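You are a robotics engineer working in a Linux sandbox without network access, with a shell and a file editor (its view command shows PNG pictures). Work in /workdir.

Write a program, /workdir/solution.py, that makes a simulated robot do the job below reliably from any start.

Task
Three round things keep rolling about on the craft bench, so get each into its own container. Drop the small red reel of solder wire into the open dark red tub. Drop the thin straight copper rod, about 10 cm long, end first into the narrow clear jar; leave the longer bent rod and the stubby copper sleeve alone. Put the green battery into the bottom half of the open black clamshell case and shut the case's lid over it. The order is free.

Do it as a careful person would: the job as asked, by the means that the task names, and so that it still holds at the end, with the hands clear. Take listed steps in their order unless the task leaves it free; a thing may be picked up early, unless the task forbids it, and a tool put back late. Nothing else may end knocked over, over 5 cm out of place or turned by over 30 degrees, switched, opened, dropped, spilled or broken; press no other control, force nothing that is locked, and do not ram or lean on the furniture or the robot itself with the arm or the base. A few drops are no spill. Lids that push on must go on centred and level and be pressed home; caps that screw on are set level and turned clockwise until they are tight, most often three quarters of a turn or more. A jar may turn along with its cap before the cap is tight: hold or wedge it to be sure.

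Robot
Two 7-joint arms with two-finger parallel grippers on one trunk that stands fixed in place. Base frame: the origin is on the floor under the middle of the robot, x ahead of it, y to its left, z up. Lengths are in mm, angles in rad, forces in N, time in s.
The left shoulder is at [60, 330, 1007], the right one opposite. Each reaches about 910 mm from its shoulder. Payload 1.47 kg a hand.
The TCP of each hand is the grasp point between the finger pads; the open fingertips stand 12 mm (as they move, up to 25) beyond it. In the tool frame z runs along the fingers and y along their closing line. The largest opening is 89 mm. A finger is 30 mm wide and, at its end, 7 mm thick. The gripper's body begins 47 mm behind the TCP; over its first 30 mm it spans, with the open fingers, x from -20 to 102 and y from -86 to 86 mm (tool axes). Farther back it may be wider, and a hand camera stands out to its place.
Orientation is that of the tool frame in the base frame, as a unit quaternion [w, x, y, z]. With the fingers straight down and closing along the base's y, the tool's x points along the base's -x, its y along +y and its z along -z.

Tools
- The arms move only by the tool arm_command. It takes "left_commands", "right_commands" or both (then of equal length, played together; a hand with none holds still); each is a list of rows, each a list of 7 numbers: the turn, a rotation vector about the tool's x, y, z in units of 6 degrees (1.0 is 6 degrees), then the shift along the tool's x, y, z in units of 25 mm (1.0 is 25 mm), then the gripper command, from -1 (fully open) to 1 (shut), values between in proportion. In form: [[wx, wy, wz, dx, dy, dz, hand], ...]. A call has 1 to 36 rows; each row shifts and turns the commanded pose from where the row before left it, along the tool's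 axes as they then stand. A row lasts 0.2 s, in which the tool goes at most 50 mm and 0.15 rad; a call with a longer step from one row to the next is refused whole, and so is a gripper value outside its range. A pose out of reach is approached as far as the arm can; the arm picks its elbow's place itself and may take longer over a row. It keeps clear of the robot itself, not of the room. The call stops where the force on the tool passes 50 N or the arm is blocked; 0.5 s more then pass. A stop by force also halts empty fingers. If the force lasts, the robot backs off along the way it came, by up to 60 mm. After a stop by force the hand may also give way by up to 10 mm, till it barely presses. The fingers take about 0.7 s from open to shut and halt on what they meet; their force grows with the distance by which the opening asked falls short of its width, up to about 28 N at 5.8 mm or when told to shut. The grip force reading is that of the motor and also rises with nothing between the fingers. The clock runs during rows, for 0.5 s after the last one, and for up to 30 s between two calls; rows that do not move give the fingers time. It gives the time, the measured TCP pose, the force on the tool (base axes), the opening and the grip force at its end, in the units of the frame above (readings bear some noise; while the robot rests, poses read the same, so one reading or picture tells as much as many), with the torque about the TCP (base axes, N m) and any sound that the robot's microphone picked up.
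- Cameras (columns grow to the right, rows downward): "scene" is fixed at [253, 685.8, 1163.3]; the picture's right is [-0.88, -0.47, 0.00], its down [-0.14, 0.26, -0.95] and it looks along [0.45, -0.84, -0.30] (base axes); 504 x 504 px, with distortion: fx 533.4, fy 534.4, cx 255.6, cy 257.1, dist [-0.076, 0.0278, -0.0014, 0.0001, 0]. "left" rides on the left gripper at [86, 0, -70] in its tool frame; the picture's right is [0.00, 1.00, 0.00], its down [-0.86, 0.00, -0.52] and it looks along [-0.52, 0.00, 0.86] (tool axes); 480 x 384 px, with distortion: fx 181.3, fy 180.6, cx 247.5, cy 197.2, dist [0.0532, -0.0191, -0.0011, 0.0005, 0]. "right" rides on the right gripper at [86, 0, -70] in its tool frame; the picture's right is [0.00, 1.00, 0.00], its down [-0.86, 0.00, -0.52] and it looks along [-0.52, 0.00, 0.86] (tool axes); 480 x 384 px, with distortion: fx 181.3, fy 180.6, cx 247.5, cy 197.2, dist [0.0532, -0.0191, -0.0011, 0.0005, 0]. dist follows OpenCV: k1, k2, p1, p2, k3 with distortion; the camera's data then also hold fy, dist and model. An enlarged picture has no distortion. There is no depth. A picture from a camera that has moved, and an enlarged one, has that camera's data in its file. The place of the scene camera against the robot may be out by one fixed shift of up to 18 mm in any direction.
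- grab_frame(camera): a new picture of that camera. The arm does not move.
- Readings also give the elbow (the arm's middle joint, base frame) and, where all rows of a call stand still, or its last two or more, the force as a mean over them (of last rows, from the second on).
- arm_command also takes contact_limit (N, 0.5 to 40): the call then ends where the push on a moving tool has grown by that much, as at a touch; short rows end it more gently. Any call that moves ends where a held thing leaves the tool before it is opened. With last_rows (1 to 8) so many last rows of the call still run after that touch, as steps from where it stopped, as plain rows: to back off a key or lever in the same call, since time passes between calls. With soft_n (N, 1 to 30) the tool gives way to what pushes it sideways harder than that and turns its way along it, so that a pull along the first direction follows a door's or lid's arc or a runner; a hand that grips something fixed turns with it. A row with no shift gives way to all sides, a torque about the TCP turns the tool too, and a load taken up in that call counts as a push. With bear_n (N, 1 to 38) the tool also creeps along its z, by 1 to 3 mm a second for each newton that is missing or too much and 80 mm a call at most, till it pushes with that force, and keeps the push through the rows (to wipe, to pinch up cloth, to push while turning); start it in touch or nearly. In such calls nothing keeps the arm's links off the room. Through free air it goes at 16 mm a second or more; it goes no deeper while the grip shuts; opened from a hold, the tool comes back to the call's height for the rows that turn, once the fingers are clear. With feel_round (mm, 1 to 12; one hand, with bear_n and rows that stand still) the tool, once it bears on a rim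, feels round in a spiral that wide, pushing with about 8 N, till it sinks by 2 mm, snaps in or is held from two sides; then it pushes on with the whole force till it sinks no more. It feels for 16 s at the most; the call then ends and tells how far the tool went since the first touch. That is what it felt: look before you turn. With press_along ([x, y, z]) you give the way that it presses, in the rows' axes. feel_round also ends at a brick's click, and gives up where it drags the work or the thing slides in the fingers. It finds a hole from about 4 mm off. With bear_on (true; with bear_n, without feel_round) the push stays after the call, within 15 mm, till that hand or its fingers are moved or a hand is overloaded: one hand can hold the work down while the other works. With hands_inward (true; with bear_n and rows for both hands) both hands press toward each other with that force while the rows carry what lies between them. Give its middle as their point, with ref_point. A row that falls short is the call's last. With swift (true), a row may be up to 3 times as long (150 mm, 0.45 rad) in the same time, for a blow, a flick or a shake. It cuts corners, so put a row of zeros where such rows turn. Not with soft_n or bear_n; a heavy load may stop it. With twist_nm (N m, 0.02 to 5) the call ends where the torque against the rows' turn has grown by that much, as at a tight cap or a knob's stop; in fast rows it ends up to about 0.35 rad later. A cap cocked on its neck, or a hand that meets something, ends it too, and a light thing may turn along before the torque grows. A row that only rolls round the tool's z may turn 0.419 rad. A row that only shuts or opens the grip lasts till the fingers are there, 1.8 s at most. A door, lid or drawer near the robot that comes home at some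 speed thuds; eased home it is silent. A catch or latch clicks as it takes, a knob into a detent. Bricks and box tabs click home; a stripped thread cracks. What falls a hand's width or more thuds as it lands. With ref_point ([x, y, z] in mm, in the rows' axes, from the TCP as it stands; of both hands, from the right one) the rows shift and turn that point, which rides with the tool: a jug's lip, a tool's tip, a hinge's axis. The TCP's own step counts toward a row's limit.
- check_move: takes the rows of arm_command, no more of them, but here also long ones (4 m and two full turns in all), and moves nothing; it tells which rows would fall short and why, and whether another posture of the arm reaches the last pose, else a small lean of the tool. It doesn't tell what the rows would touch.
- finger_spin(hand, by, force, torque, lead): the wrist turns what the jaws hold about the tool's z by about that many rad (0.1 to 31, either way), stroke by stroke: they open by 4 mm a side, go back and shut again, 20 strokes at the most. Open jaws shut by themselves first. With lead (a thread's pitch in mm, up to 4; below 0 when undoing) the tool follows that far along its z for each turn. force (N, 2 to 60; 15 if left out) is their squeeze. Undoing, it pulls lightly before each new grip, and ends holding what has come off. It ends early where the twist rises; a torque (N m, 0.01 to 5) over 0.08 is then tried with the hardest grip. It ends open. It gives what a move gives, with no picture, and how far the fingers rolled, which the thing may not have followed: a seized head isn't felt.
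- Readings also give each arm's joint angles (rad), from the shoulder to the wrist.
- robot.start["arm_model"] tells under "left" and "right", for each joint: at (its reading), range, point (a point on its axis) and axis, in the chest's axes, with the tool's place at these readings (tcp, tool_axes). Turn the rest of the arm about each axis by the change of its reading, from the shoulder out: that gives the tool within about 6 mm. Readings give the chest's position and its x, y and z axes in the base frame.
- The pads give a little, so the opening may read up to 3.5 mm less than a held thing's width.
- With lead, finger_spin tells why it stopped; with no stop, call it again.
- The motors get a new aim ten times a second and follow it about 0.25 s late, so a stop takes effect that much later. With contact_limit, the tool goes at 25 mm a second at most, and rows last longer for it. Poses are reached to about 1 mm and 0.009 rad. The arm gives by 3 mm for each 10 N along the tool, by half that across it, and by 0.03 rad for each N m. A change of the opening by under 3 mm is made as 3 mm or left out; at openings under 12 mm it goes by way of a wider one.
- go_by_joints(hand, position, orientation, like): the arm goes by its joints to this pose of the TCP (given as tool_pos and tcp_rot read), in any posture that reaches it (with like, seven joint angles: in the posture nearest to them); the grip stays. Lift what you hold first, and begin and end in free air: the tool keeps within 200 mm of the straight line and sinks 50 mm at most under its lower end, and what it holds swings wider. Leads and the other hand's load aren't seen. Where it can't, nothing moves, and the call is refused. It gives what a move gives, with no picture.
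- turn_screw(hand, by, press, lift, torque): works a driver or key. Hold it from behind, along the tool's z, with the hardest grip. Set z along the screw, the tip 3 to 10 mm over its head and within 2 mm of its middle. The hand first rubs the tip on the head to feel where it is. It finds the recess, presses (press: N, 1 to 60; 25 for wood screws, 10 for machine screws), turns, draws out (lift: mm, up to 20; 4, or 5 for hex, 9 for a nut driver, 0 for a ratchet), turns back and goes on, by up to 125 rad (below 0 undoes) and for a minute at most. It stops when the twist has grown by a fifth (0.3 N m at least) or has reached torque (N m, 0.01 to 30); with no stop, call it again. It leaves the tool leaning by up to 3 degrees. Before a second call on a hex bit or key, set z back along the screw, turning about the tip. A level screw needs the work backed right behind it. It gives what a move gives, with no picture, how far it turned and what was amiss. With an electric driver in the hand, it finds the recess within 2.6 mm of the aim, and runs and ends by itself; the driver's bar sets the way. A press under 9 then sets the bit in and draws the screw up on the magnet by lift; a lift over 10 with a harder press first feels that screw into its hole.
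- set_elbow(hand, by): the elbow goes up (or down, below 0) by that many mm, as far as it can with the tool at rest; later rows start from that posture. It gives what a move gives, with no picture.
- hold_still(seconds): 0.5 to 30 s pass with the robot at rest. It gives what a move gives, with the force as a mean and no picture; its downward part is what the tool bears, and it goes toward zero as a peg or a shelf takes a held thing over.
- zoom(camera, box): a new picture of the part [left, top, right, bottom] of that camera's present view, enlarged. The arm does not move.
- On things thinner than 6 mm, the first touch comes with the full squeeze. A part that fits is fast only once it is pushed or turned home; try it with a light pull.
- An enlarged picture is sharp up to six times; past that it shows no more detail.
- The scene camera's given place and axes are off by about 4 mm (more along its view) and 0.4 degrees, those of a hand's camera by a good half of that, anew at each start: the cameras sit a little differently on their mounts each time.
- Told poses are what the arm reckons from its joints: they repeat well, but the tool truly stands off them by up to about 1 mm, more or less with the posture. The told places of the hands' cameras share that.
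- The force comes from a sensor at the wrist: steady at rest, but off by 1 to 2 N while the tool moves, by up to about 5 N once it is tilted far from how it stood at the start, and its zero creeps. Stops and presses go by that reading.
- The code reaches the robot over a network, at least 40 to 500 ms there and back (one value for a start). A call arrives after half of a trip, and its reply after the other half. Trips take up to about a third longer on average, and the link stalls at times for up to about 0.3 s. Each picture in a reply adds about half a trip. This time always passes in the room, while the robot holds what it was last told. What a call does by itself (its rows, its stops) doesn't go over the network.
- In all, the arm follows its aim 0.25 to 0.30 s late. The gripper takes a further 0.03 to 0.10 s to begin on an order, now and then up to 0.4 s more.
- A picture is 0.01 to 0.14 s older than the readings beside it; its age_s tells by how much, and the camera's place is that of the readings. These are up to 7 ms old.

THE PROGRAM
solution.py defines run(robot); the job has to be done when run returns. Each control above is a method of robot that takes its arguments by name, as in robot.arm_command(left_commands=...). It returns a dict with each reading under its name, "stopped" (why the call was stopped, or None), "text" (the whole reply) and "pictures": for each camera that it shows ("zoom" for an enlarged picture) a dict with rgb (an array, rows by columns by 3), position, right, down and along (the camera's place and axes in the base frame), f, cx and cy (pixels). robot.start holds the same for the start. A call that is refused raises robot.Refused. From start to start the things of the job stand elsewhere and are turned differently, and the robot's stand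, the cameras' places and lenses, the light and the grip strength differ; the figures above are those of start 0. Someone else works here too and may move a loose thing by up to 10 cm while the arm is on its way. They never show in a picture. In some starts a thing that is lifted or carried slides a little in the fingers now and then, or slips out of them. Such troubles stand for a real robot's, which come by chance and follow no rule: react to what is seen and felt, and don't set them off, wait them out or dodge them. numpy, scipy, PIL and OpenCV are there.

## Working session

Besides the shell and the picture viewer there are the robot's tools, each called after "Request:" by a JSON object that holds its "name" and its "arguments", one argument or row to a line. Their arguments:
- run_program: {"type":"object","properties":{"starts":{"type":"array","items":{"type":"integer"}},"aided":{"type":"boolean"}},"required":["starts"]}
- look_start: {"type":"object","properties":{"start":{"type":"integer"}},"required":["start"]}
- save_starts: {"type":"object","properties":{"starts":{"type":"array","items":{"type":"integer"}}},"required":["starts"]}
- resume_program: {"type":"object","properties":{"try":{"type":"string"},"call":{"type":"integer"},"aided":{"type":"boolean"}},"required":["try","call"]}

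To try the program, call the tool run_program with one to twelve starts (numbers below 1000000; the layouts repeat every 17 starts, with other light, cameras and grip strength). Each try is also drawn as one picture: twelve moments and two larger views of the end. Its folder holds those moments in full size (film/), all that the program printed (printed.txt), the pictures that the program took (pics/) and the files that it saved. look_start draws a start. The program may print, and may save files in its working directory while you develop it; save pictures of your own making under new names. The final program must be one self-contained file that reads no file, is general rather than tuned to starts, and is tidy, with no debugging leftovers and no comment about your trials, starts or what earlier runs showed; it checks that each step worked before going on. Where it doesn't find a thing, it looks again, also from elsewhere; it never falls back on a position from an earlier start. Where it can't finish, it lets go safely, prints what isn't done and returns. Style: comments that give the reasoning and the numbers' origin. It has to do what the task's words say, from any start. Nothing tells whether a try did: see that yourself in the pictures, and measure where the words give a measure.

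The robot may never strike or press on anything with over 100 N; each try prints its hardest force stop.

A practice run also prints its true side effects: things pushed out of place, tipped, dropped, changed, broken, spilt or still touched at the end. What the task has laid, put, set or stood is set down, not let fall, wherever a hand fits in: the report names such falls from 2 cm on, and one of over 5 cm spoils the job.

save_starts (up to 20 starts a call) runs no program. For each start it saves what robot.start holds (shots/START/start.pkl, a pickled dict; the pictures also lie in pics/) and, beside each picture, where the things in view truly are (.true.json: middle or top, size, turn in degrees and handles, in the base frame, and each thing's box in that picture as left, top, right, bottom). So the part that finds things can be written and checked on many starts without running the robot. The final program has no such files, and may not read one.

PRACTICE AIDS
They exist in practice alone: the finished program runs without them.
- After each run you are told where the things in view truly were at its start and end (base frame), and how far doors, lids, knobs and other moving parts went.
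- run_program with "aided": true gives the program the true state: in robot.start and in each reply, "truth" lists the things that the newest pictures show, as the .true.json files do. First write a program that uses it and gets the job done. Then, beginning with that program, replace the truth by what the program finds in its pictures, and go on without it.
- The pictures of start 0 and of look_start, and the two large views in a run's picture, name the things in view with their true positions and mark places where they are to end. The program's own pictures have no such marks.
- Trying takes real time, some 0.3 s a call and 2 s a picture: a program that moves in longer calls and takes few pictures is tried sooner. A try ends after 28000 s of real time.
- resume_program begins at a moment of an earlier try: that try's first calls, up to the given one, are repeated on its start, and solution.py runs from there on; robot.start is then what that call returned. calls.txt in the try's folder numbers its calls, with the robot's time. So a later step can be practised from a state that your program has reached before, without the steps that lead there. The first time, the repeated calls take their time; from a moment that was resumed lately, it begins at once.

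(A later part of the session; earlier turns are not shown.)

```bash
cd /workdir; cat dev/p2_sight.py
```

```text
# ---------------------------------------------------------------------------------------------
# Seeing. A thing is found by moving a model of it about until its outline lies on edges and its
# body on its colour, in all the given pictures at once.
# ---------------------------------------------------------------------------------------------

def ramp(value, low, high):
    return np.clip((value - low) / (high - low), 0, 1)


def colour_match(name, rgb):
    """From 0 to 1, how well each pixel has the thing's colour. Ratios keep this independent of
    the light; the constants in them keep the grain of dark pixels from counting as colour."""
    r, g, b = np.moveaxis(rgb, -1, 0)
    redness = (r - g) / (r + g + 40)  # mat 0.04, bench 0.08, copper 0.18 to 0.28, reel 0.45
    not_orange = ramp((b + 10) / (g + 10), 0.38, 0.5)  # orange 0.3, copper in the shade 0.6, reel 0.7
    if name == "reel":
        return ramp(redness, 0.25, 0.38) * ramp(r, 60, 90) * not_orange
    if name == "rod":
        return ramp(redness, 0.07, 0.16) * ramp(redness, 0.42, 0.33) * ramp(r, 45, 75) * not_orange
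    if name == "battery":
        return ramp((g - np.maximum(r, b)) / (r + g + 40), 0.01, 0.07)
    if name == "tub":
        return ramp(redness, 0.08, 0.2) * ramp(r, 130, 90)
    if name == "case":
        return ramp(redness, 0.12, 0.07) * ramp(r, 90, 65)
    return np.ones_like(r)  # glass has the colour of whatever is behind it


def edge_directions(rgb, scale):
    """For each pixel (cos, sin) of twice the direction of its edge, near 0 where there is none.
    Taken in the logarithm and divided by the contrast round about, black on dark brown and glass
    on grey stand out like any other edge."""
    blur = max(0.9, 0.4 * scale)
    across, down = np.gradient(cv2.GaussianBlur(np.log(rgb + 12), None, blur), axis=(1, 0))
    xx, yy, xy = ((a * b).sum(axis=-1) for a, b in ((across, across), (down, down), (across, down)))
    contrast = (xx + yy + cv2.GaussianBlur(xx + yy, None, 2.5 * blur)) / 2
    grain = (0.013 / blur) ** 2
    return np.dstack([yy - xx, -2 * xy]) / (contrast + grain)[..., None]


def sample(image, pixels):
    """The image at a table of pixels; 0 outside of it."""
    return cv2.remap(image, pixels, None, cv2.INTER_LINEAR)


class View:
    """An enlarged, and therefore undistorted, picture of what lies round `target`."""

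    def __init__(self, picture, target, hands):
        self.rgb = picture["rgb"].astype(np.float32)
        self.eye = np.float32(picture["position"])
        right, down, along = np.float32([picture["right"], picture["down"], picture["along"]])
        focal = float(picture["f"])
        self.lens = np.float32([focal * right + picture["cx"] * along,
                                focal * down + picture["cy"] * along, along]).T
        self.scale = focal / max(float((target - self.eye) @ along), 60.0)  # pixels per mm
        self.edges = edge_directions(self.rgb, self.scale)
        self.clear = np.ones(self.rgb.shape[:2], np.float32)  # 0 where a hand is in the way
        for hand in hands:
            balls = hand_balls(hand.width)
            for middle, radius in zip(to_base(hand.pose, balls[:, :3]), balls[:, 3]):
                depth = (middle - self.eye) @ along
                if depth > 1.5 * radius:
                    cv2.circle(self.clear, self.pixels(middle).astype(int),
                               int(focal * radius / depth), 0, -1)

    def pixels(self, points):
        local = (np.float32(points) - self.eye) @ self.lens
        return local[..., :2] / np.maximum(local[..., 2:], 10)

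    def layers(self, name, blur, covers):
        """Colour match, edge directions and visibility, blurred by `blur` mm. A cover is a cloud
        of points round something that hides what is behind it."""
        clear = self.clear.copy()
        for cover in covers:
            cv2.fillConvexPoly(clear, cv2.convexHull(self.pixels(cover).astype(np.int32)), 0)
        colour = cv2.GaussianBlur(colour_match(name, self.rgb), None, 0.6 * blur * self.scale,
                                  borderType=cv2.BORDER_CONSTANT)
        edges = cv2.GaussianBlur(self.edges, None, blur * self.scale)
        return np.dstack([colour, edges, np.ones_like(clear)]) * clear[..., None]


def white_balance(views):
    """Gains that take out a camera's cast and brightness: they bring the lighter greys in its
    pictures to the warm grey, usual in this room, for which the colour tests are made."""
    pixels = np.vstack([view.rgb.reshape(-1, 3) for view in views])
    greys = pixels[(pixels.min(axis=1) > 0.6 * pixels.max(axis=1)) & (pixels.max(axis=1) < 250)]
    light = greys[greys[:, 1] >= np.percentile(greys[:, 1], 70)]
    return np.float32([180, 170, 146]) / np.median(light, axis=0)


def bench_height(left_views, right_views, highest):
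    """The height at which the two hands' pictures, laid flat, agree best."""
    def detail(view):
        grey = np.log(view.rgb.mean(axis=-1) + 12)
        band = cv2.GaussianBlur(grey, None, 2.0) - cv2.GaussianBlur(grey, None, 6.0)
        return np.tanh(band / 0.03) * view.clear

    sides = [[(view, detail(view)) for view in views] for views in (left_views, right_views)]
    patch = grid(np.arange(-50, 450, 2.5), np.arange(-250, 250, 2.5), [0.0]).reshape(200, 200, 3)
    patch[..., :2] += (left_views[0].eye + right_views[0].eye)[:2] / 2
    heights, agreement = np.arange(highest - 400, highest, 2.0), []
    for height in heights:
        left, right = (sum(sample(image, view.pixels(patch + UP * height)) for view, image in side)
                       for side in sides)
        agreement.append((left * right).mean())
    return float(heights[np.argmax(ndimage.gaussian_filter1d(agreement, 1))])


def ring(along, radius, start=-180, end=180, count=24):
    """Points (along the axis, across it, toward the eye) of a circle; 0 degrees is nearest."""
    angles = np.linspace(start, end, count) * DEG
    return np.column_stack([np.full(count, along), radius * np.sin(angles), radius * np.cos(angles)])


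@dataclass
class Model:
    """What to expect round a thing's middle: curves that lie on edges, points inside that have
    its colour, and groups of points outside that have not. The case's coordinates are (along, to
    the front, up), those of a round thing (along its axis, across it, toward the eye)."""
    name: str
    curves: list
    inside: np.ndarray
    outside: list
    edge_share: float  # of the score; more for things that differ little from their ground

    def score(self, views, layers, middles, axes):
        """From 0 (nothing there) to about 1, for each of the given places and directions."""
        parts = [*self.curves, self.inside, *self.outside]
        probes, stops = np.float32(np.vstack(parts)), np.cumsum([len(part) for part in parts])
        middles, axes, count = np.float32(middles), np.float32(axes), len(self.curves)
        evidence, seen = 0.0, 0.0
        for view, layer in zip(views, layers):
            across = np.cross(np.float32(UP) if self.name == "case" else view.eye - middles, axes)
            across /= np.linalg.norm(across, axis=-1, keepdims=True) + 1e-6
            frames = np.stack([axes, across, np.cross(axes, across)], axis=1)
            pixels = view.pixels(middles[:, None] + probes @ frames)
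            found, cosine, sine, clear = np.moveaxis(sample(layer, pixels), -1, 0)
            for curve in map(slice, [0, *stops], stops[:count]):
                run, rise = np.moveaxis(np.gradient(pixels[:, curve], axis=1), -1, 0)
                found[:, curve] = ((cosine[:, curve] * (run ** 2 - rise ** 2) + sine[:, curve] * 2 * run * rise)
                                   / (run ** 2 + rise ** 2 + 1e-6))
            evidence, seen = evidence + found, seen + clear
        evidence /= np.maximum(seen, 1)
        # A point that no picture shows may have the colour or not.
        evidence[:, stops[count - 1]:] += 0.35 * np.maximum(1 - seen[:, stops[count - 1]:], 0)
        means = [part.mean(axis=1) for part in np.split(evidence, stops[:-1], axis=1)]
        edges, (inside, *outside) = means[:count], means[count:]
        outline = (np.mean(edges, axis=0) + np.min(edges, axis=0)) / 2  # no curve may be missing
        alone = 1 - np.max([0 * inside, *outside], axis=0)
        return inside * (self.edge_share * outline + (1 - self.edge_share) * alone)


def bar_model(name, radius, length, ends=(-1, 1)):
    half = length / 2
    sides, beside = ([np.linspace((-half, y, 0), (half, y, 0), 12) for y in (-width, width)]
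                     for width in (radius, radius + 5))
    beyond = [np.linspace((end * (half + 4), 0, 0), (end * (half + 10), 0, 0), 4) for end in ends]
    return Model(name, sides, np.linspace((1 - half, 0, 0), (half - 1, 0, 0), 24), beside + beyond, 0.3)


def model_of(thing):
    name = thing.name
    if name == "case":
        rim, floor = case_outline(2), case_outline(20)[::3]
        hinge, axes = Thing(name, -UP * CASE_HEIGHT).lid_frame(thing.lid)
        lid, lining = (hinge + (part + [0, CASE_WIDTH / 2, 0]) @ axes for part in (rim, floor))
        return Model(name, [rim, lid], np.vstack([floor, lining]), [], 0.75)
    radius, length = thing.size
    top = length / 2
    if name == "rod":
        # Its length is what tells it from the longer bent rod and from the stubby sleeve.
        return bar_model(name, radius, length)
    if name == "battery":
        # Only the green part: that shifts the middle by 5 mm, well within a finger's width.
        return bar_model(name, radius, length - 10)
    if name == "reel":
        # One flange faces the eye; of the other only the nearest edge shows beside the wire.
        flanges = np.vstack([ring(top, radius - 4), ring(top, radius - 12, count=12),
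                             ring(1 - top, radius - 1, -50, 50, 10)])
        round_about = [ring(top + 2, radius + 6, start, start + 60, 6) for start in (90, 150, 210)]
        return Model(name, [ring(top, radius)], flanges, round_about + [ring(-top - 2, radius + 6, -60, 60, 8)], 0.3)
    if name == "tub":
        curves = [ring(top, radius, count=36), ring(-top, TUB_FOOT_RADIUS, -60, 60, 12)]
        return Model(name, curves, ring(top, radius - 9), [ring(top, radius + 9, 90, 270)], 0.5)
    # The jar's curves run in the middle of its 3 mm glass: round the mouth, and on either side
    # down the neck and the wall, which is straight for two thirds of the height, and round the foot.
    heights = np.linspace(0.45, -0.45, 14) * length
    radii = np.interp(heights / length, [0.2, 0.38], [radius, JAR_MOUTH_RADIUS]) - 1.5
    side = np.vstack([np.column_stack([heights, radii, 0 * radii]), ring(-top, radius - 1, 80, 0, 7)])
    return Model(name, [ring(top, JAR_MOUTH_RADIUS - 1.5), side, side * [1, -1, 1]], np.zeros((1, 3)), [], 1.0)


def steps_within(limit, step):
    return step * np.arange(-(limit // step), limit // step + 1)


def grid(*ranges):
    return np.stack(np.meshgrid(*ranges, indexing="ij"), axis=-1).reshape(-1, len(ranges))


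def best_fits(model, views, covers, placing, guesses, steps):
    """(score, parameters) of the best few fits, best first. `placing` turns rows of parameters
    into middles and axes. The guesses, `steps` apart, are tried on blurred pictures, and the best
    of them are then refined on sharper ones."""
    def scores(layers, trials):
        return np.concatenate([model.score(views, layers, *placing(trials[k:k + 1000]))
                               for k in range(0, len(trials), 1000)])

    blurred, sharp = ([view.layers(model.name, blur, covers) for view in views]
                      for blur in (0.6 * steps[0], 1.2))
    ranked = guesses[np.argsort(-scores(blurred, guesses))]
    fits = []
    while len(ranked) and len(fits) < 6:
        best = ranked[0]
        ranked = ranked[(np.abs(ranked - best) > 2.5 * np.array(steps)).any(axis=1)]
        for layers, share in ((blurred, 0.4), (sharp, 0.25), (sharp, 0.08)):
            trials = best + grid(*[np.unique(np.arange(-2, 3) * step * share) for step in steps])
            results = scores(layers, trials)
            best = trials[np.argmax(results)]
        fits.append((float(results.max()), best))
    return sorted(fits, key=lambda fit: -fit[0])


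def locate(thing, views, reach, turn=np.pi, covers=()):
    """(score, thing) for the likeliest places of a thing on the bench, within `reach` mm and
    `turn` rad of how it is given, best first."""
    upright = thing.name != "case" and not thing.lying

    def placing(rows):
        axes = np.tile(UP, (len(rows), 1)) if upright else level(rows[:, 2])
        return np.column_stack([rows[:, :2], np.full(len(rows), thing.middle[2])]), axes

    # The steps are about as fine as the thing's narrowest feature.
    step, twist = {"rod": (3.0, 5 * DEG), "case": (9.0, 9 * DEG)}.get(thing.name, (4.0, 12 * DEG))
    offsets = steps_within(reach, step)
    places = thing.middle + grid(offsets, offsets, [0.0])
    # Away from the given place, only those well in view and near its colour are worth trying.
    spread = 2.0 if thing.name in ("rod", "battery") else 25.0
    pixels = [view.pixels(places).reshape(len(offsets), -1, 2) for view in views]
    colour = np.max([sample(view.layers(thing.name, spread, covers), table)[..., 0].ravel()
                     for view, table in zip(views, pixels)], axis=0)
    places = places[(colour > max(colour.max() * (0.9 if thing.name == "jar" else 0.3), 0.02))
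                    | (np.linalg.norm(places - thing.middle, axis=1) < 15)]
    if thing.name in ("rod", "battery"):
        turn = min(turn, np.pi / 2)  # both ends look alike
    bearings = thing.bearing + steps_within(0 if upright else turn, twist)
    guesses = np.column_stack([places[:, :2].repeat(len(bearings), axis=0), np.tile(bearings, len(places))])
    fits = best_fits(model_of(thing), views, covers, placing, guesses, (step, step, 0 if upright else twist))
    return [(score, replace(thing, foot=np.array([x, y, thing.foot[2]]), bearing=bearing))
            for score, (x, y, bearing) in fits]


def locate_held_rod(load, pose, views):
    """(score, load) of the rod in a hand at this pose. It stays in the plane between the pads and
    crosses them, but may have slid and turned there. Only its free half is matched: the fingers
    hide most of the other."""
    def in_tool(rows):
        along, across, angle = rows.T
        axes = np.column_stack([np.cos(angle), 0 * angle, np.sin(angle)])
        pads = np.array([-5, 0, fingertip(load.width) - 8])
        return pads + along[:, None] * axes + across[:, None] * np.cross(axes, [0, 1, 0]), axes

    def placing(rows):
        middles, axes = in_tool(rows)
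        return to_base(pose, middles + axes * ROD_LENGTH / 4), axes @ axes_of(pose).T

    steps = (3.0, 3.0, 3 * DEG)
    angles = np.arctan2(load.axis[2], load.axis[0]) + steps_within(45 * DEG, steps[2])
    guesses = grid(np.arange(9, 58, steps[0]), steps_within(12, steps[1]), angles)
    model = bar_model("rod", ROD_RADIUS, ROD_LENGTH / 2, ends=(1,))
    score, best = best_fits(model, views, (), placing, guesses, steps)[0]
    (middle,), (axis,) = in_tool(best[None])
    return score, replace(load, middle=middle, axis=axis)


def rod_in_jar_score(jar, views):
    """How well a rod that stands on the jar's floor, leaning any way, fits the pictures."""
    def placing(rows):
        axes = np.column_stack([rows[:, 2:], np.sqrt(1 - (rows[:, 2:] ** 2).sum(axis=1))])
        return jar.foot + np.column_stack([rows[:, :2], FLOOR + axes[:, 2] * ROD_LENGTH / 2]), axes

    steps = (3.0, 3.0, 0.08, 0.08)
    guesses = grid(*map(steps_within, (18, 18, 0.41, 0.41), steps))
    return best_fits(bar_model("rod", ROD_RADIUS, ROD_LENGTH), views, (), placing, guesses, steps)[0][0]
```

```bash
cd /workdir; cat dev/p3_work.py
```

```text
# ---------------------------------------------------------------------------------------------
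# Planning
# ---------------------------------------------------------------------------------------------

CONTAINER = {"reel": "tub", "battery": "case", "rod": "jar"}
HOVER = 70.0  # the last look before a grasp is taken from this far above it
CLUTTER = 40.0  # the tools that lie about on the bench are all lower than this
ROD_GRIP = 13.0  # the pads bite this far from the rod's end, so that most of it hangs free
ROOM = 5.0  # that a grasp should leave to other things: the error of their places
TUB_SHIFT = 28.0  # makes room for a finger, and stays well within the 50 mm that count as in place
LID_PUSH_RADIUS = 78.0  # from the hinge: on the flat of the lid's back, with good leverage


@dataclass
class Style:
    """A way to take a thing, wherever it lies."""
    turn: float  # of the hand's heading from the thing's bearing
    lean: float  # toward the heading
    roll: float  # sideways
    slack: float  # how much wider than the thing the jaws are opened
    shift: float  # of the bite from the thing's middle, toward the heading


class Planner:
    """Knows where the things are, and works out grasps, release poses and routes among them."""

    def __init__(self):
        self.bench = None  # height of the bench top
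        self.things = {}

    def gaps(self, centres, radii, skip=(), hollow=None):
        """The least gap between each set of balls and the things."""
        gaps = np.full(centres.shape[:-1], 200.0)
        for name, thing in self.things.items():
            if name not in skip:
                gaps = np.minimum(gaps, thing.distance(centres, name == hollow) - radii)
        return gaps.min(axis=-1)

    def route(self, start, goal, balls, skip=(), margin=18.0):
        """Straight from start to goal as seen from above, and only as high as needed to clear
        everything: what slips out of a low hand does not fall far."""
        poses = np.array([start] + between(start, goal, 30, 0.26))
        centres = np.array([to_base(pose, balls[:, :3]) for pose in poses])
        raised = centres[:, None] + np.arange(0.0, 260.0, 8.0)[:, None, None] * UP
        free = self.gaps(raised, balls[:, 3], skip) >= margin
        free &= (raised[..., 2] - balls[:, 3]).min(axis=-1) >= self.bench + CLUTTER
        lifts = 8.0 * np.logical_or.accumulate(~free[:, ::-1], axis=1).sum(axis=1)
        # The neighbours of a raised pose are raised too, so that the legs between them are clear.
        needed = ndimage.maximum_filter1d((poses[:, 2] + lifts) * (lifts > 0), 3)
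        poses[:, 2] = np.maximum(poses[:, 2], needed)
        return list(poses) + [goal]

    def cost(self, hand, pose, balls, skip=(), hollow=None, room=1.0):
        """How unwelcome a working pose is for lack of reach or room; infinite if it won't do."""
        spare = min(hand.spare_reach(pose), hand.spare_reach(shifted(pose, UP * HOVER)))
        if spare < 4 or abs(pose[5] - hand.bearing_to(pose)) > 190 * DEG:
            return np.inf
        centres = to_base(pose, balls[:, :3])
        body_height = (centres[:, 2] - balls[:, 3])[balls[:, 2] < -40].min() - self.bench
        gap = min(self.gaps(centres, balls[:, 3], skip, hollow), body_height - 10)
        if gap < room:
            return np.inf
        return 0.5 * max(0, 30 - spare) + 0.15 * max(0, 16 - gap) ** 2

    def grasp_cost(self, hand, thing, style, room):
        """The cost of a grasp, or of the way to it along the fingers if that is more."""
        pose, load = self.grasp(thing, style)
        balls, worst = hand_balls(load.width + style.slack), 0.0
        for height in (0, HOVER / 2, HOVER):
            if worst < np.inf:
                worst = max(worst, self.cost(hand, drawn_back(pose, height), balls, (thing.name,), room=room))
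        return worst

    @staticmethod
    def grasp(thing, style):
        """The pose with the open fingers' lowest corner on the bench, and the load it yields."""
        radius, length = thing.size
        width = length if thing.name == "reel" and thing.lying else 2 * radius
        heading = thing.bearing + style.turn
        pose = leaning(heading, style.lean, style.roll)
        axes = axes_of(pose)
        # A leaning finger reaches lowest with one corner, and a thin thing is pinched there.
        corner = {"rod": 12, "battery": 7, "reel": 0}[thing.name] * np.clip(style.lean / (20 * DEG), -1, 1)
        bite = np.array([-corner, 0, fingertip(width) - min(thing.middle[2] - thing.foot[2], 14)])
        # The rod's free end lies on the camera's side, away from the body of a leaning hand.
        axis = level(heading) if thing.name == "rod" else thing.axis
        pose[:3] = thing.middle - axes @ bite + level(heading) * style.shift
        pose[2] += thing.foot[2] - lowest_fingertip(pose, width + style.slack)
        # The fingertips advance as they close, so the hand rises by as much before it shuts. The
        # reel is taken 5 mm higher still, so that it reaches deeper into the tub.
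        advance = thing.foot[2] - lowest_fingertip(pose, width)
        origin = shifted(pose, UP * (advance + {"rod": 0.3, "battery": 1.0, "reel": 5.0}[thing.name]))
        return pose, Load(thing.name, to_tool(origin, thing.middle), axis @ axes, width, origin)

    @staticmethod
    def styles(hand, thing, cramped=False):
        """(cost, style): little lean gives the fuller bite, and the camera should face outward,
        where it sees the work and the wrist is far from its stops. Jaws that leave 12 mm a side
        allow for three times the camera's error; half of that has to do where room is short. The
        upper finger of a rolled hand has to get below the thing's middle, which limits the roll."""
        outward = hand.bearing_to(thing.foot) - thing.bearing
        if thing.lying:
            first = np.pi / 2 if thing.name == "reel" else 0.0
            turns = [outward + wrap(first + half - outward) for half in (0, np.pi)]
        else:
            turns = outward + np.arange(-90, 91, 30) * DEG
        leans, slacks = (-20, -10, 0, 10, 17, 24, 31, 38, 45), (24, 13)
        rolls = (-20, -10, 0, 10, 20) if thing.name == "battery" else (0,)
        shifts = (ROD_GRIP - ROD_LENGTH / 2 if thing.name == "rod" else 0.0,)
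        if cramped:
            leans, rolls = range(-45, 61, 15), (-20, 0, 20) if thing.name == "battery" else (-4, 0, 4)
            shifts = np.linspace(-1, 1, 5) * (thing.size[1] / 2 - 7) if thing.name != "reel" else shifts
        for turn, lean, roll, slack, shift in product(turns, leans, rolls, slacks, shifts):
            cost = 0.4 * abs(lean) + 0.5 * abs(roll) + 0.1 * abs(turn - outward) / DEG + 2 * (24 - slack)
            yield cost, Style(turn, lean * DEG, roll * DEG, slack, shift)

    def releases(self, hand, load):
        """(cost, pose) of the ways to bring the load down into its container, best first."""
        ways = {"reel": self.reel_releases, "battery": self.battery_releases, "rod": self.rod_releases}
        return cheapest(ways[load.name](hand, load, self.things[CONTAINER[load.name]]))

    def reel_releases(self, hand, load, tub):
        # The finger links meet the rim when the TCP is about 37 mm below it.
        level_lean = np.arctan2(load.axis[0], -load.axis[2]) if abs(load.axis[2]) > 0.7 else 0.0
        for turn, lean in product((-60, -30, 0, 30, 60), (0, 10, 17, 24, 31)):
            pose = placed(leaning(hand.bearing_to(tub.foot) + turn * DEG, lean * DEG), [0, 0, -20], tub.foot)
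            pose[2] = tub.foot[2] + TUB_HEIGHT - 37
            cost = self.cost(hand, pose, hand_balls(load.width), skip=("tub", "reel"))
            yield cost + 0.1 * abs(turn) + 0.2 * lean + 0.5 * abs(lean - level_lean / DEG), pose

    def battery_releases(self, hand, load, case):
        # The battery goes down level, with the hand clear of the walls and of the open lid.
        balls = np.vstack([hand_balls(load.width + 12), load.balls()])
        lean = wrap(np.arctan2(load.axis[2], load.axis[0]), np.pi)
        along, front = level(case.bearing), level(case.bearing + np.pi / 2)
        for turn, roll, ahead, aside in product(range(-60, 61, 20), (-12, 0, 12), (-35, 0, 35), (0, 12)):
            place = case.foot + ahead * along + aside * front + UP * (FLOOR + BATTERY_RADIUS)
            pose = placed(leaning(hand.bearing_to(case.foot) + turn * DEG, lean, roll * DEG), load.middle, place)
            cost = self.cost(hand, pose, balls, skip=("battery",), hollow="case")
            yield cost + 0.05 * abs(turn) + 0.3 * abs(roll) + 0.05 * abs(ahead), pose

    def rod_releases(self, hand, load, jar):
        # The rod hangs straight down when the tool leans by the angle between rod and fingers,
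        # with the camera underneath. The fingers end just above the jar's rim. The jar also has
        # room for a slant of 16 degrees about the middle of the 70 mm that go in.
        lean = np.arctan2(load.axis[0], load.axis[2])
        for turn, roll, slant, short in product(range(-60, 61, 15), (-np.pi, np.pi), (-16, -8, 0, 8, 16), (0, 15)):
            pose = leaning(hand.bearing_to(jar.foot) + turn * DEG, lean - slant * DEG)
            pose[5] += roll
            pose = placed(pose, load.free_end - 35 * load.axis, jar.foot)
            pose[2] += jar.foot[2] + JAR_HEIGHT + 2 + short - lowest_fingertip(pose, load.width)
            cost = self.cost(hand, pose, hand_balls(load.width + 16), skip=("jar", "rod"))
            winding = abs(pose[5] - hand.bearing_to(pose)) / DEG
            yield cost + 0.1 * abs(turn) + abs(slant) + short + 0.3 * max(0, winding - 165), pose

    def transfers(self, hands, thing):
        """(cost, hand, style, release pose) for taking a thing to its container, best first."""
        options = []
        for hand in hands:
            releases = {}  # by lean, which decides how the thing sits in the hand
            for cost, style in self.styles(hand, thing):
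                cost += self.grasp_cost(hand, thing, style, ROOM)
                if cost < np.inf:
                    if style.lean not in releases:
                        releases[style.lean] = self.releases(hand, self.grasp(thing, style)[1])[:2]
                    options += [(cost + extra, hand, style, pose) for extra, pose in releases[style.lean]]
        return cheapest(options)

    def rescues(self, hands, thing, home, room):
        """The same for a thing that has come to lie too close to a container: it is taken any way
        there is room for and laid at `home`, turned as far toward that bearing as the hand can."""
        turn = wrap(home.bearing - thing.bearing, np.pi)
        places = [replace(thing, foot=np.array([*home.foot[:2], self.bench]), bearing=thing.bearing + share * turn)
                  for share in (1, 0.5, 0)]
        places = [(ways[0][0], place) for place in places for ways in [self.transfers(hands, place)] if ways]
        options = []
        for hand in hands:
            for cost, style in self.styles(hand, thing, cramped=True):
                cost += self.grasp_cost(hand, thing, style, room)
                for onward, place in places if cost < np.inf else ():
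                    load = self.grasp(place, style)[1]
                    balls = np.vstack([hand_balls(load.width + style.slack), load.balls()])
                    extra = onward / 2 + self.cost(hand, load.origin, balls, (thing.name,))
                    options.append((cost + extra, hand, style, load.origin))
        return cheapest(options)

    def tub_pushes(self, hands, goal):
        """(cost, hand, poses): the shut fingers go into the tub and slide it to the goal by its
        wall, at a height that clears the reel."""
        tub = self.things["tub"]
        options = []
        for hand, lean in product(hands, (0, 10, 20, 30)):
            pose = leaning(hand.bearing_to(tub.foot), lean * DEG)
            way = unit(goal - tub.foot)
            to_wall = 58 - np.abs(way @ axes_of(pose))[:2] @ [15, 7]  # inner radius less half the fingers
            poses = [placed(pose, [0, 0, fingertip(0)], place + UP * 62) for place in (tub.foot, goal + way * to_wall)]
            options.append((lean + max(self.cost(hand, pose, hand_balls(0), ("tub",)) for pose in poses), hand, poses))
        return cheapest(options)

    def lid_pushes(self, hands):
        """(cost, hand, poses): the shut fingers' tip comes up to the open lid from behind and
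        goes round the hinge with it, to 8 mm above where its back lies when shut."""
        case = self.things["case"]
        stages = [(LID_OPEN, 35)] + [(angle, 8) for angle in np.linspace(LID_OPEN, 0, 11)]
        options = []
        for hand, turn, lean, ahead in product(hands, range(-60, 61, 20), (10, 20, 30, 40), (-35, 0, 35)):
            heading = hand.bearing_to(case.foot) + turn * DEG
            arc = []
            for angle, gap in stages:
                hinge, axes = case.lid_frame(angle)
                place = hinge + np.array([ahead, LID_PUSH_RADIUS, LID_DEPTH + gap]) @ axes
                arc.append(placed(leaning(heading, lean * DEG), [-15, 0, fingertip(0)], place))
            cost = (self.cost(hand, arc[0], hand_balls(0))
                    + max(self.cost(hand, pose, hand_balls(0), skip=("case",)) for pose in (arc[5], arc[-1])))
            crosswise = abs(wrap(heading - case.bearing, np.pi)) / DEG
            options.append((cost + 0.2 * lean + 0.2 * crosswise + 0.1 * abs(ahead), hand, arc))
        return cheapest(options)


def cheapest(options):
    """The options that will do, by their cost, which is their first item."""
    return sorted((option for option in options if option[0] < np.inf), key=lambda option: option[0])
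```

```bash
cd /workdir; cat dev/p4_job.py
```

```text
# ---------------------------------------------------------------------------------------------
# Keeping track of the bench
# ---------------------------------------------------------------------------------------------

# The hands look from (ahead, aside), this high above the bench and leaning forward so that their
# cameras face down. The later lookouts see behind the containers and out to the sides.
LOOKOUTS = ((500, 200), (630, 130), (420, 420))
LOOKOUT_HEIGHT, LOOKOUT_LEAN = 280.0, 40 * DEG
SURVEY_BOXES = ((10, 30, 250, 222), (230, 30, 470, 222))  # the picture above the fingers, in two halves
NUDGE = 130.0  # a thing may be moved by 100 mm, and then roll a little
ASTRAY = 16.0  # a thing seen this far from its place has moved: twice the cameras' worst error
# Least scores for a thing anywhere on the bench: between what it gets in full view, and what the
# things that look most like it get.
LEAST_SCORE = {"reel": 0.6, "battery": 0.6, "rod": 0.8, "tub": 0.55, "case": 0.62, "jar": 0.33}
HALF_HIDDEN = 0.4  # of the 0.8 or so in full view; enough for a loose thing near its last place
# In the very place where a thing should be, a glimpse is enough. A container is hidden more, by
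# the hand above it.
GLIMPSE = dict.fromkeys(CONTAINER, 0.27) | dict.fromkeys(CONTAINER.values(), 0.15)


class Lookout(Planner):
    """Moves the cameras about, and keeps the places of the things up to date."""

    def __init__(self, robot):
        super().__init__()
        self.robot = robot
        self.hands = [Hand(robot, "left"), Hand(robot, "right")]
        self.homes = {}  # the things as they were first seen

    def other(self, hand):
        return self.hands[1 - self.hands.index(hand)]

    def zoom(self, hand, box, target):
        reply = self.robot.zoom(camera=hand.name, box=[int(edge) for edge in box])
        view = View(reply["pictures"]["zoom"], target, self.hands)
        view.rgb *= hand.gains
        return view

    def look(self, hand, point, radius):
        return self.zoom(hand, hand.box_round(point, radius), point)

    def covers(self):
        return [hull for name in ("tub", "case") if name in self.things for hull in self.things[name].hulls()]

    def park(self, hand, pose):
        """Take an empty hand to a pose high above the bench."""
        if self.bench is not None:
            if np.allclose(hand.pose, pose, atol=(3, 3, 3, 0.05, 0.05, 0.05)):
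                return
            path = self.route(hand.pose, pose, hand.balls())
            if hand.can_follow(path):
                return hand.move(path, 240)
            hand.follow([shifted(hand.pose, UP * max(0, pose[2] - hand.pose[2]))])
        hand.go_by_joints(pose)

    def stand_by(self, hand, *things):
        """Take the idle hand to the side of the things, which leaves the other's body and arm
        100 mm of room, and turn its camera toward the last of them."""
        aside = hand.side * (max(hand.side * thing.foot[1] for thing in things) + 290)
        place = [things[-1].foot[0] - 210, aside, self.bench + LOOKOUT_HEIGHT + 50]
        self.park(hand, shifted(leaning(-hand.side * 40 * DEG, 52 * DEG), place))

    def survey(self, ahead, aside):
        """For each hand, pictures of all that it sees from this lookout. Until the bench has been
        seen, the hands stay as high as the shoulders."""
        height = self.hands[0].shoulder[2] if self.bench is None else self.bench + LOOKOUT_HEIGHT
        # The hand that is farther in has to make room first.
        for hand in sorted(self.hands, key=lambda hand: hand.side * hand.pose[1]):
            self.park(hand, shifted(leaning(0.0, LOOKOUT_LEAN), [ahead, hand.side * aside, height]))
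        middle = np.array([ahead + 200, 0, height - LOOKOUT_HEIGHT])
        cameras = [[self.zoom(hand, box, middle) for box in SURVEY_BOXES] for hand in self.hands]
        if self.bench is None:
            self.bench = bench_height(*cameras, highest=height - 60)
            for hand, views in zip(self.hands, cameras):
                hand.gains = white_balance(views)
                for view in views:
                    view.rgb *= hand.gains
        return cameras

    def sightings(self, start, reach, cameras):
        """For each likely place of a thing, the likeliest first, how each camera sees it there."""
        name = start.name
        if name == "jar":
            # Glass is too faint for one wide picture: both together name the likely places, and
            # close-ups decide.
            return ([locate(jar, [self.look(hand, jar.middle, 70)], 12)[0] for hand in self.hands]
                    for _, jar in locate(start, cameras[0] + cameras[1], reach)[:3])
        # One camera alone may take the case's lid for its bottom, so the two are weighed together.
        covers = self.covers() if name in CONTAINER else ()
        postures = {"reel": (False, True)}.get(name, (name in CONTAINER,))
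        likely = [locate(replace(start, lying=lying), views, reach, covers=covers)[0][1]
                  for lying, views in product(postures, cameras)]
        return sorted(([locate(thing, views, 12, 12 * DEG, covers)[0] for views in cameras] for thing in likely),
                      key=lambda fits: -sum(score for score, _ in fits))

    def find(self, name, cameras):
        """Look for a thing all over a survey and then, in case that it is half hidden, more
        leniently near its last place; tells whether it was found."""
        searches = [(Thing(name, np.array([*cameras[0][0].eye[:1] + 200, 0, self.bench])), 560, LEAST_SCORE[name])]
        if name in self.things:
            searches.append((self.things[name], NUDGE, HALF_HIDDEN if name in CONTAINER else LEAST_SCORE[name]))
        for start, reach, least in searches:
            for fits in self.sightings(start, reach, cameras):
                score, best = max(fits, key=lambda fit: fit[0])
                if score >= least:
                    # The cameras' errors are independent, so their mean is better than either.
                    feet = [thing.foot for good, thing in fits if good >= 0.8 * score]
                    self.things[name] = replace(best, foot=np.mean(feet, axis=0))
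                    self.homes.setdefault(name, replace(best))
                    return True
        return False

    def has_moved(self, name, views, covers=()):
        """Compare a thing's place with fresh pictures, and take over a new one if it fits them
        clearly better. Returns whether it did, and the thing as these pictures show it."""
        known = self.things[name]
        score, here = locate(known, views, 0.6 * ASTRAY, 12 * DEG, covers)[0]
        rival, there = locate(known, views, NUDGE, np.pi, covers)[0]
        if rival > max(score + 0.15, HALF_HIDDEN):
            self.things[name] = there
            return True, there
        if score < GLIMPSE[name]:
            raise Setback(f"the {name} is no longer to be seen")
        return False, here

    def container_has_moved(self, name):
        views = [self.look(hand, self.things[name].middle, 190) for hand in self.hands]
        return self.has_moved(name, views)[0]

    def is_inside(self, name, cameras):
        """Whether the pictures show a thing in its container."""
        container = self.things[CONTAINER[name]]
        if name == "rod":
            # It takes both cameras to tell a rod in the jar from one behind it.
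            views = [self.look(hand, container.middle, 80) for hand in self.hands]
            return rod_in_jar_score(container, views) > HALF_HIDDEN
        for lying, views in product((True, False) if name == "reel" else (True,), cameras):
            score, thing = locate(Thing(name, container.foot + UP * FLOOR, 0.0, lying), views, CASE_LENGTH / 2)[0]
            if score > GLIMPSE[name] and container.distance(thing.middle) < 0:
                return True
        return False

    def case_is_open(self, cameras):
        """A shut case leaves the open lid's outline without edges, and gets only half the score."""
        case = replace(self.things["case"], lid=LID_OPEN)
        return np.mean([locate(case, views, 12, 12 * DEG)[0][0] for views in cameras]) > LEAST_SCORE["case"]


# ---------------------------------------------------------------------------------------------
# The job
# ---------------------------------------------------------------------------------------------

# The rod comes last: the hand lies almost on its side for it, and needs the room that the reel,
# the battery and the open lid take up.
STEPS = {"reel": "the reel is not in the tub", "battery": "the battery is not in the case",
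         "lid": "the case is not shut", "rod": "the rod is not in the jar"}
ATTEMPTS = 8  # for each step
# How far above its release pose a load is clear of the container's rim.
ABOVE_RIM = {"reel": 75.0, "battery": 43.0, "rod": 100.0}


class Job(Lookout):
    def __init__(self, robot):
        super().__init__(robot)
        self.done = set()
        self.lid_pushed = False
        self.lowest_touch = np.inf

    def work(self):
        """Look the bench over and do one step, until all are done or have had their attempts."""
        attempts, failures = Counter(), Counter()
        for _ in range(ATTEMPTS * len(STEPS)):
            step = None
            try:
                missing = self.take_stock()
                possible = [step for step in STEPS if step not in self.done and attempts[step] < ATTEMPTS
                            and not missing & {step, CONTAINER.get(step, "case")}
                            and (step != "lid" or "battery" in self.done)]
                if not possible:
                    break
                # After two failures the other steps get their turn: they may clear the way.
                step = min(possible, key=lambda step: failures[step] // 2)
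                attempts[step] += 1
                self.shut_lid() if step == "lid" else self.transfer(step)
            except (Setback, self.robot.Refused) as trouble:
                print(f"Starting over: {trouble}")
                failures[step] += 1
                self.let_go()
        for step, lack in STEPS.items():
            if step not in self.done:
                print(f"Not done: {lack}.")

    def take_stock(self):
        """Find all that is still needed, from further lookouts if need be, and note what is in
        its container. Returns the names of what could not be found."""
        missing = {"tub", "jar", *CONTAINER, *([] if "lid" in self.done else ["case"])} - self.done
        for lookout in LOOKOUTS:
            cameras = self.survey(*lookout)
            if "lid" in self.done and self.case_is_open(cameras):
                self.done.remove("lid")
                self.things["case"].lid = LID_OPEN
            for name in (*CONTAINER.values(), *CONTAINER):
                if name not in missing:
                    continue
                if CONTAINER.get(name) in self.things and self.is_inside(name, cameras):
                    self.finish(name)
                # A lid that was pushed part of the way no longer looks like the open case's.
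                if name in self.done or self.find(name, cameras) or (name == "case" and self.lid_pushed):
                    missing.remove(name)
            if not missing:
                break
        return missing

    def finish(self, name):
        self.done.add(name)
        self.things.pop(name, None)

    def transfer(self, name):
        """Take a thing to its container or, if it lies too cramped for that, out into the open."""
        thing = self.things[name]
        direct = self.approach(thing, self.transfers(self.hands, thing))
        way = direct or self.approach(thing, self.rescues(self.hands, thing, self.homes[name], ROOM))
        if not way and "tub" in self.things and self.make_room(thing):
            return
        # As a last resort the fingers may brush what is in the way.
        way = way or self.approach(thing, self.rescues(self.hands, thing, self.homes[name], -2 * ROOM))
        if not way:
            raise Setback(f"neither hand can get at the {name}")
        hand, style, goal = way
        self.pick_up(hand, name, style)
        try:
            if not direct:
                hand.load.origin = goal
                self.let_go()
            elif name == "rod":
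                self.insert_rod(hand)
            else:
                self.set_down(hand)
        finally:
            if name in self.things and not hand.load:
                self.things[name].foot[:2] = hand.pose[:2]  # where to look for it next

    def approach(self, thing, options):
        """Bring a hand up to the thing for the first option that check_move confirms all the way
        to its goal, and return that option's hand, style and goal."""
        for _, hand, style, goal in options[:16]:
            self.stand_by(self.other(hand), thing, self.things[CONTAINER[thing.name]])
            grasp, load = self.grasp(thing, style)
            path = self.route(hand.pose, drawn_back(grasp, HOVER), hand_balls(load.width + style.slack))
            carry = self.route(drawn_back(grasp, CLUTTER), shifted(goal, UP * ABOVE_RIM[thing.name]),
                               np.vstack([hand_balls(load.width), load.balls()]), skip=(thing.name,))
            if hand.can_follow([*path, grasp, *carry, goal]):
                hand.opening = load.width + style.slack
                hand.move(path)
                return hand, style, goal
        return None

    def make_room(self, thing):
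        """Slide the tub away from a thing beside it, if that helps; tells whether it did."""
        tub = self.things["tub"]
        nearest = min(thing.spine(), key=tub.distance)
        goal = np.append(self.homes["tub"].foot[:2] + TUB_SHIFT * unit((tub.foot - nearest)[:2]), self.bench)
        if tub.distance(nearest) > 60 or np.linalg.norm(goal - tub.foot) < ASTRAY:
            return False
        for _, hand, (inside, at_wall) in self.tub_pushes(self.hands, goal):
            self.stand_by(self.other(hand), tub)
            path = self.route(hand.pose, shifted(inside, UP * HOVER), hand_balls(0))
            if hand.can_follow([*path, inside, at_wall]):
                hand.opening = 0
                hand.move(path)
                if not hand.feel(inside):
                    hand.feel(at_wall, force=6)  # it slides with about 2 N
                hand.move([inside, path[-1]], 100)
                return True
        return False

    def pick_up(self, hand, name, style):
        """Take a last look, feel down to the bench, grip the thing and lift it clear."""
        view = self.look(hand, self.things[name].middle, 100)
        moved, self.things[name] = self.has_moved(name, [view], self.covers())
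        if moved:
            raise Setback(f"the {name} has moved")
        grasp, load = self.grasp(self.things[name], style)
        hand.move([drawn_back(grasp, HOVER)])
        # The pictures give the bench's height to within 10 mm; the fingers feel the rest.
        touched = hand.feel(drawn_back(grasp, -18))
        error = hand.pose[2] - grasp[2]
        if touched and error < 12:
            load.origin[2] += error
            hand.move([load.origin])
            hand.set_jaws(0)
            if abs(hand.width - load.width) < 4:  # the pads give by up to 3.5 mm
                hand.load = load
                self.felt_bench(self.bench + error)
                return hand.move([drawn_back(hand.pose, CLUTTER)], 100)
            hand.set_jaws(load.width + style.slack)
        hand.move([drawn_back(hand.pose, CLUTTER)], 100)
        raise Setback(f"the fingers missed the {name}")

    def felt_bench(self, height):
        """The lowest touch so far is the bench; higher ones were on something that lies on it."""
        self.bench = self.lowest_touch = min(self.lowest_touch, height)
        for thing in self.things.values():
            thing.foot[2] = self.bench

    def carry(self, hand, above, margin):
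        """Carry the load to `above(release pose)`; returns the release pose. Of equal ones that
        is taken which turns the hand least."""
        options = [(cost + 0.05 * abs(pose[5] - hand.pose[5]) / DEG, pose)
                   for cost, pose in self.releases(hand, hand.load)]
        for _, release in cheapest(options)[:12]:
            path = self.route(hand.pose, above(release), hand.balls(), (hand.load.name,), margin)
            if hand.can_follow(path + [release]):
                hand.move(path, 100)
                return release
        raise Setback(f"the {CONTAINER[hand.load.name]} is out of reach")

    def set_down(self, hand):
        """Lower the reel or the battery into its container, by touch, and let go of it there."""
        name, container = hand.load.name, CONTAINER[hand.load.name]
        for _ in range(3):
            release = self.carry(hand, lambda pose: shifted(pose, UP * ABOVE_RIM[name]), 14)
            if self.container_has_moved(container):
                continue
            touched = hand.feel(shifted(release, -15 * UP))
            # A touch far too early is the load on the rim. The battery has to meet the floor; the
            # tub is too deep for that, and the reel drops the last 2 cm.
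            arrived = hand.pose[2] < release[2] + 15 and (touched or name == "reel")
            if not self.container_has_moved(container) and arrived:
                break
            hand.move([shifted(hand.pose, UP * (release[2] + ABOVE_RIM[name] - hand.pose[2]))], 100)
        else:
            raise Setback(f"the {name} did not go into the {container}")
        if touched and name == "reel":
            hand.move([shifted(hand.pose, UP * 3)])  # the opening fingers must not lever on the rim
        hand.release(8 if name == "reel" else 12)
        hand.move([shifted(hand.pose, UP * 110)])
        if self.is_inside(name, [[self.look(hand, self.things[container].middle, 100)]]):
            self.finish(name)

    def sight_rod(self, hand, least_score):
        """See from the side how the rod sits in the fingers and where the jar is; returns how far
        the rod's tip is off the jar's axis."""
        view = self.look(self.other(hand), self.things["jar"].foot + UP * JAR_HEIGHT, 150)
        _, seen = self.has_moved("jar", [view])
        # Shifting the camera until it shows the jar in its place takes its error out of the rod's.
        jar = self.things["jar"]
        view.eye += jar.foot - seen.foot
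        score, load = locate_held_rod(hand.load, hand.pose, [view])
        if score < least_score:
            raise Setback("the rod is not to be seen in the fingers")
        hand.load = load
        return np.linalg.norm((to_base(hand.pose, load.free_end) - jar.foot)[:2])

    def insert_rod(self, hand):
        """A rod that misses would tip the light jar without being felt, so the other hand watches
        it above the mouth and again when it is a third of the way in."""
        def entry(release, height):
            return placed(release, hand.load.free_end, self.things["jar"].foot + UP * (JAR_HEIGHT + height))

        for _ in range(5):
            release = self.carry(hand, lambda pose: entry(pose, 30), 25)
            aimed, at_mouth = hand.pose, entry(release, 0)
            if self.sight_rod(hand, HALF_HIDDEN) > 5:  # a third of the 15 mm left round it in the mouth
                continue
            blocked = hand.feel(at_mouth) or hand.feel(at_mouth + (release - at_mouth) / 3)
            if not blocked and self.sight_rod(hand, GLIMPSE["rod"]) < JAR_MOUTH_RADIUS - ROD_RADIUS:
                break
            hand.move([aimed], 60)
        else:
            raise Setback("the rod did not go into the jar")
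        if hand.feel(release):
            hand.move([shifted(hand.pose, UP * 3)])
        hand.release(14)
        hand.move([shifted(hand.pose, UP * 40)], 100)

    def shut_lid(self):
        """Push the lid over with the shut fingers, and feel whether it lies flat on the case."""
        case = self.things["case"]
        for _, hand, arc in self.lid_pushes(self.hands)[:12]:
            self.stand_by(self.other(hand), case)
            approach = self.route(hand.pose, shifted(arc[0], UP * 80), hand_balls(0))
            if hand.can_follow(approach + arc):
                break
        else:
            raise Setback("neither hand can get behind the lid")
        hand.opening = 0
        hand.move(approach)
        if not self.lid_pushed and self.container_has_moved("case"):
            raise Setback("the case has moved")
        self.lid_pushed = True
        # The lid swings with under 1 N, so 8 N means that something is in the way.
        if hand.feel(arc[0]) or hand.follow(arc, 25, contact_limit=8):
            raise Setback("the hand met something on its way round the hinge")
        touched = hand.feel(shifted(hand.pose, -18 * UP), speed=5, force=5)
        gap = lowest_fingertip(hand.pose, 0) - (self.bench + CASE_HEIGHT + LID_DEPTH)
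        hand.move([shifted(hand.pose, UP * 60)], 100)
        # The bench's height is known to 3 mm, counting the mat that it may have been felt on.
        if not touched or abs(gap) > 4:
            raise Setback("the lid did not come to rest on the case")
        case.lid = 0.0
        self.done.add("lid")

    def let_go(self):
        """Lay a held thing down, by touch, where it came from."""
        for hand in self.hands:
            if hand.load:
                origin = hand.load.origin
                hand.follow(self.route(hand.pose, shifted(origin, UP * HOVER), hand.balls(), (hand.load.name,)), 100)
                hand.follow([shifted(hand.pose, UP * (origin[2] - 10 - hand.pose[2]))], 25, contact_limit=3)
                hand.release(13)
                hand.follow([shifted(hand.pose, UP * HOVER)], 100)


def run(robot):
    Job(robot).work()
```

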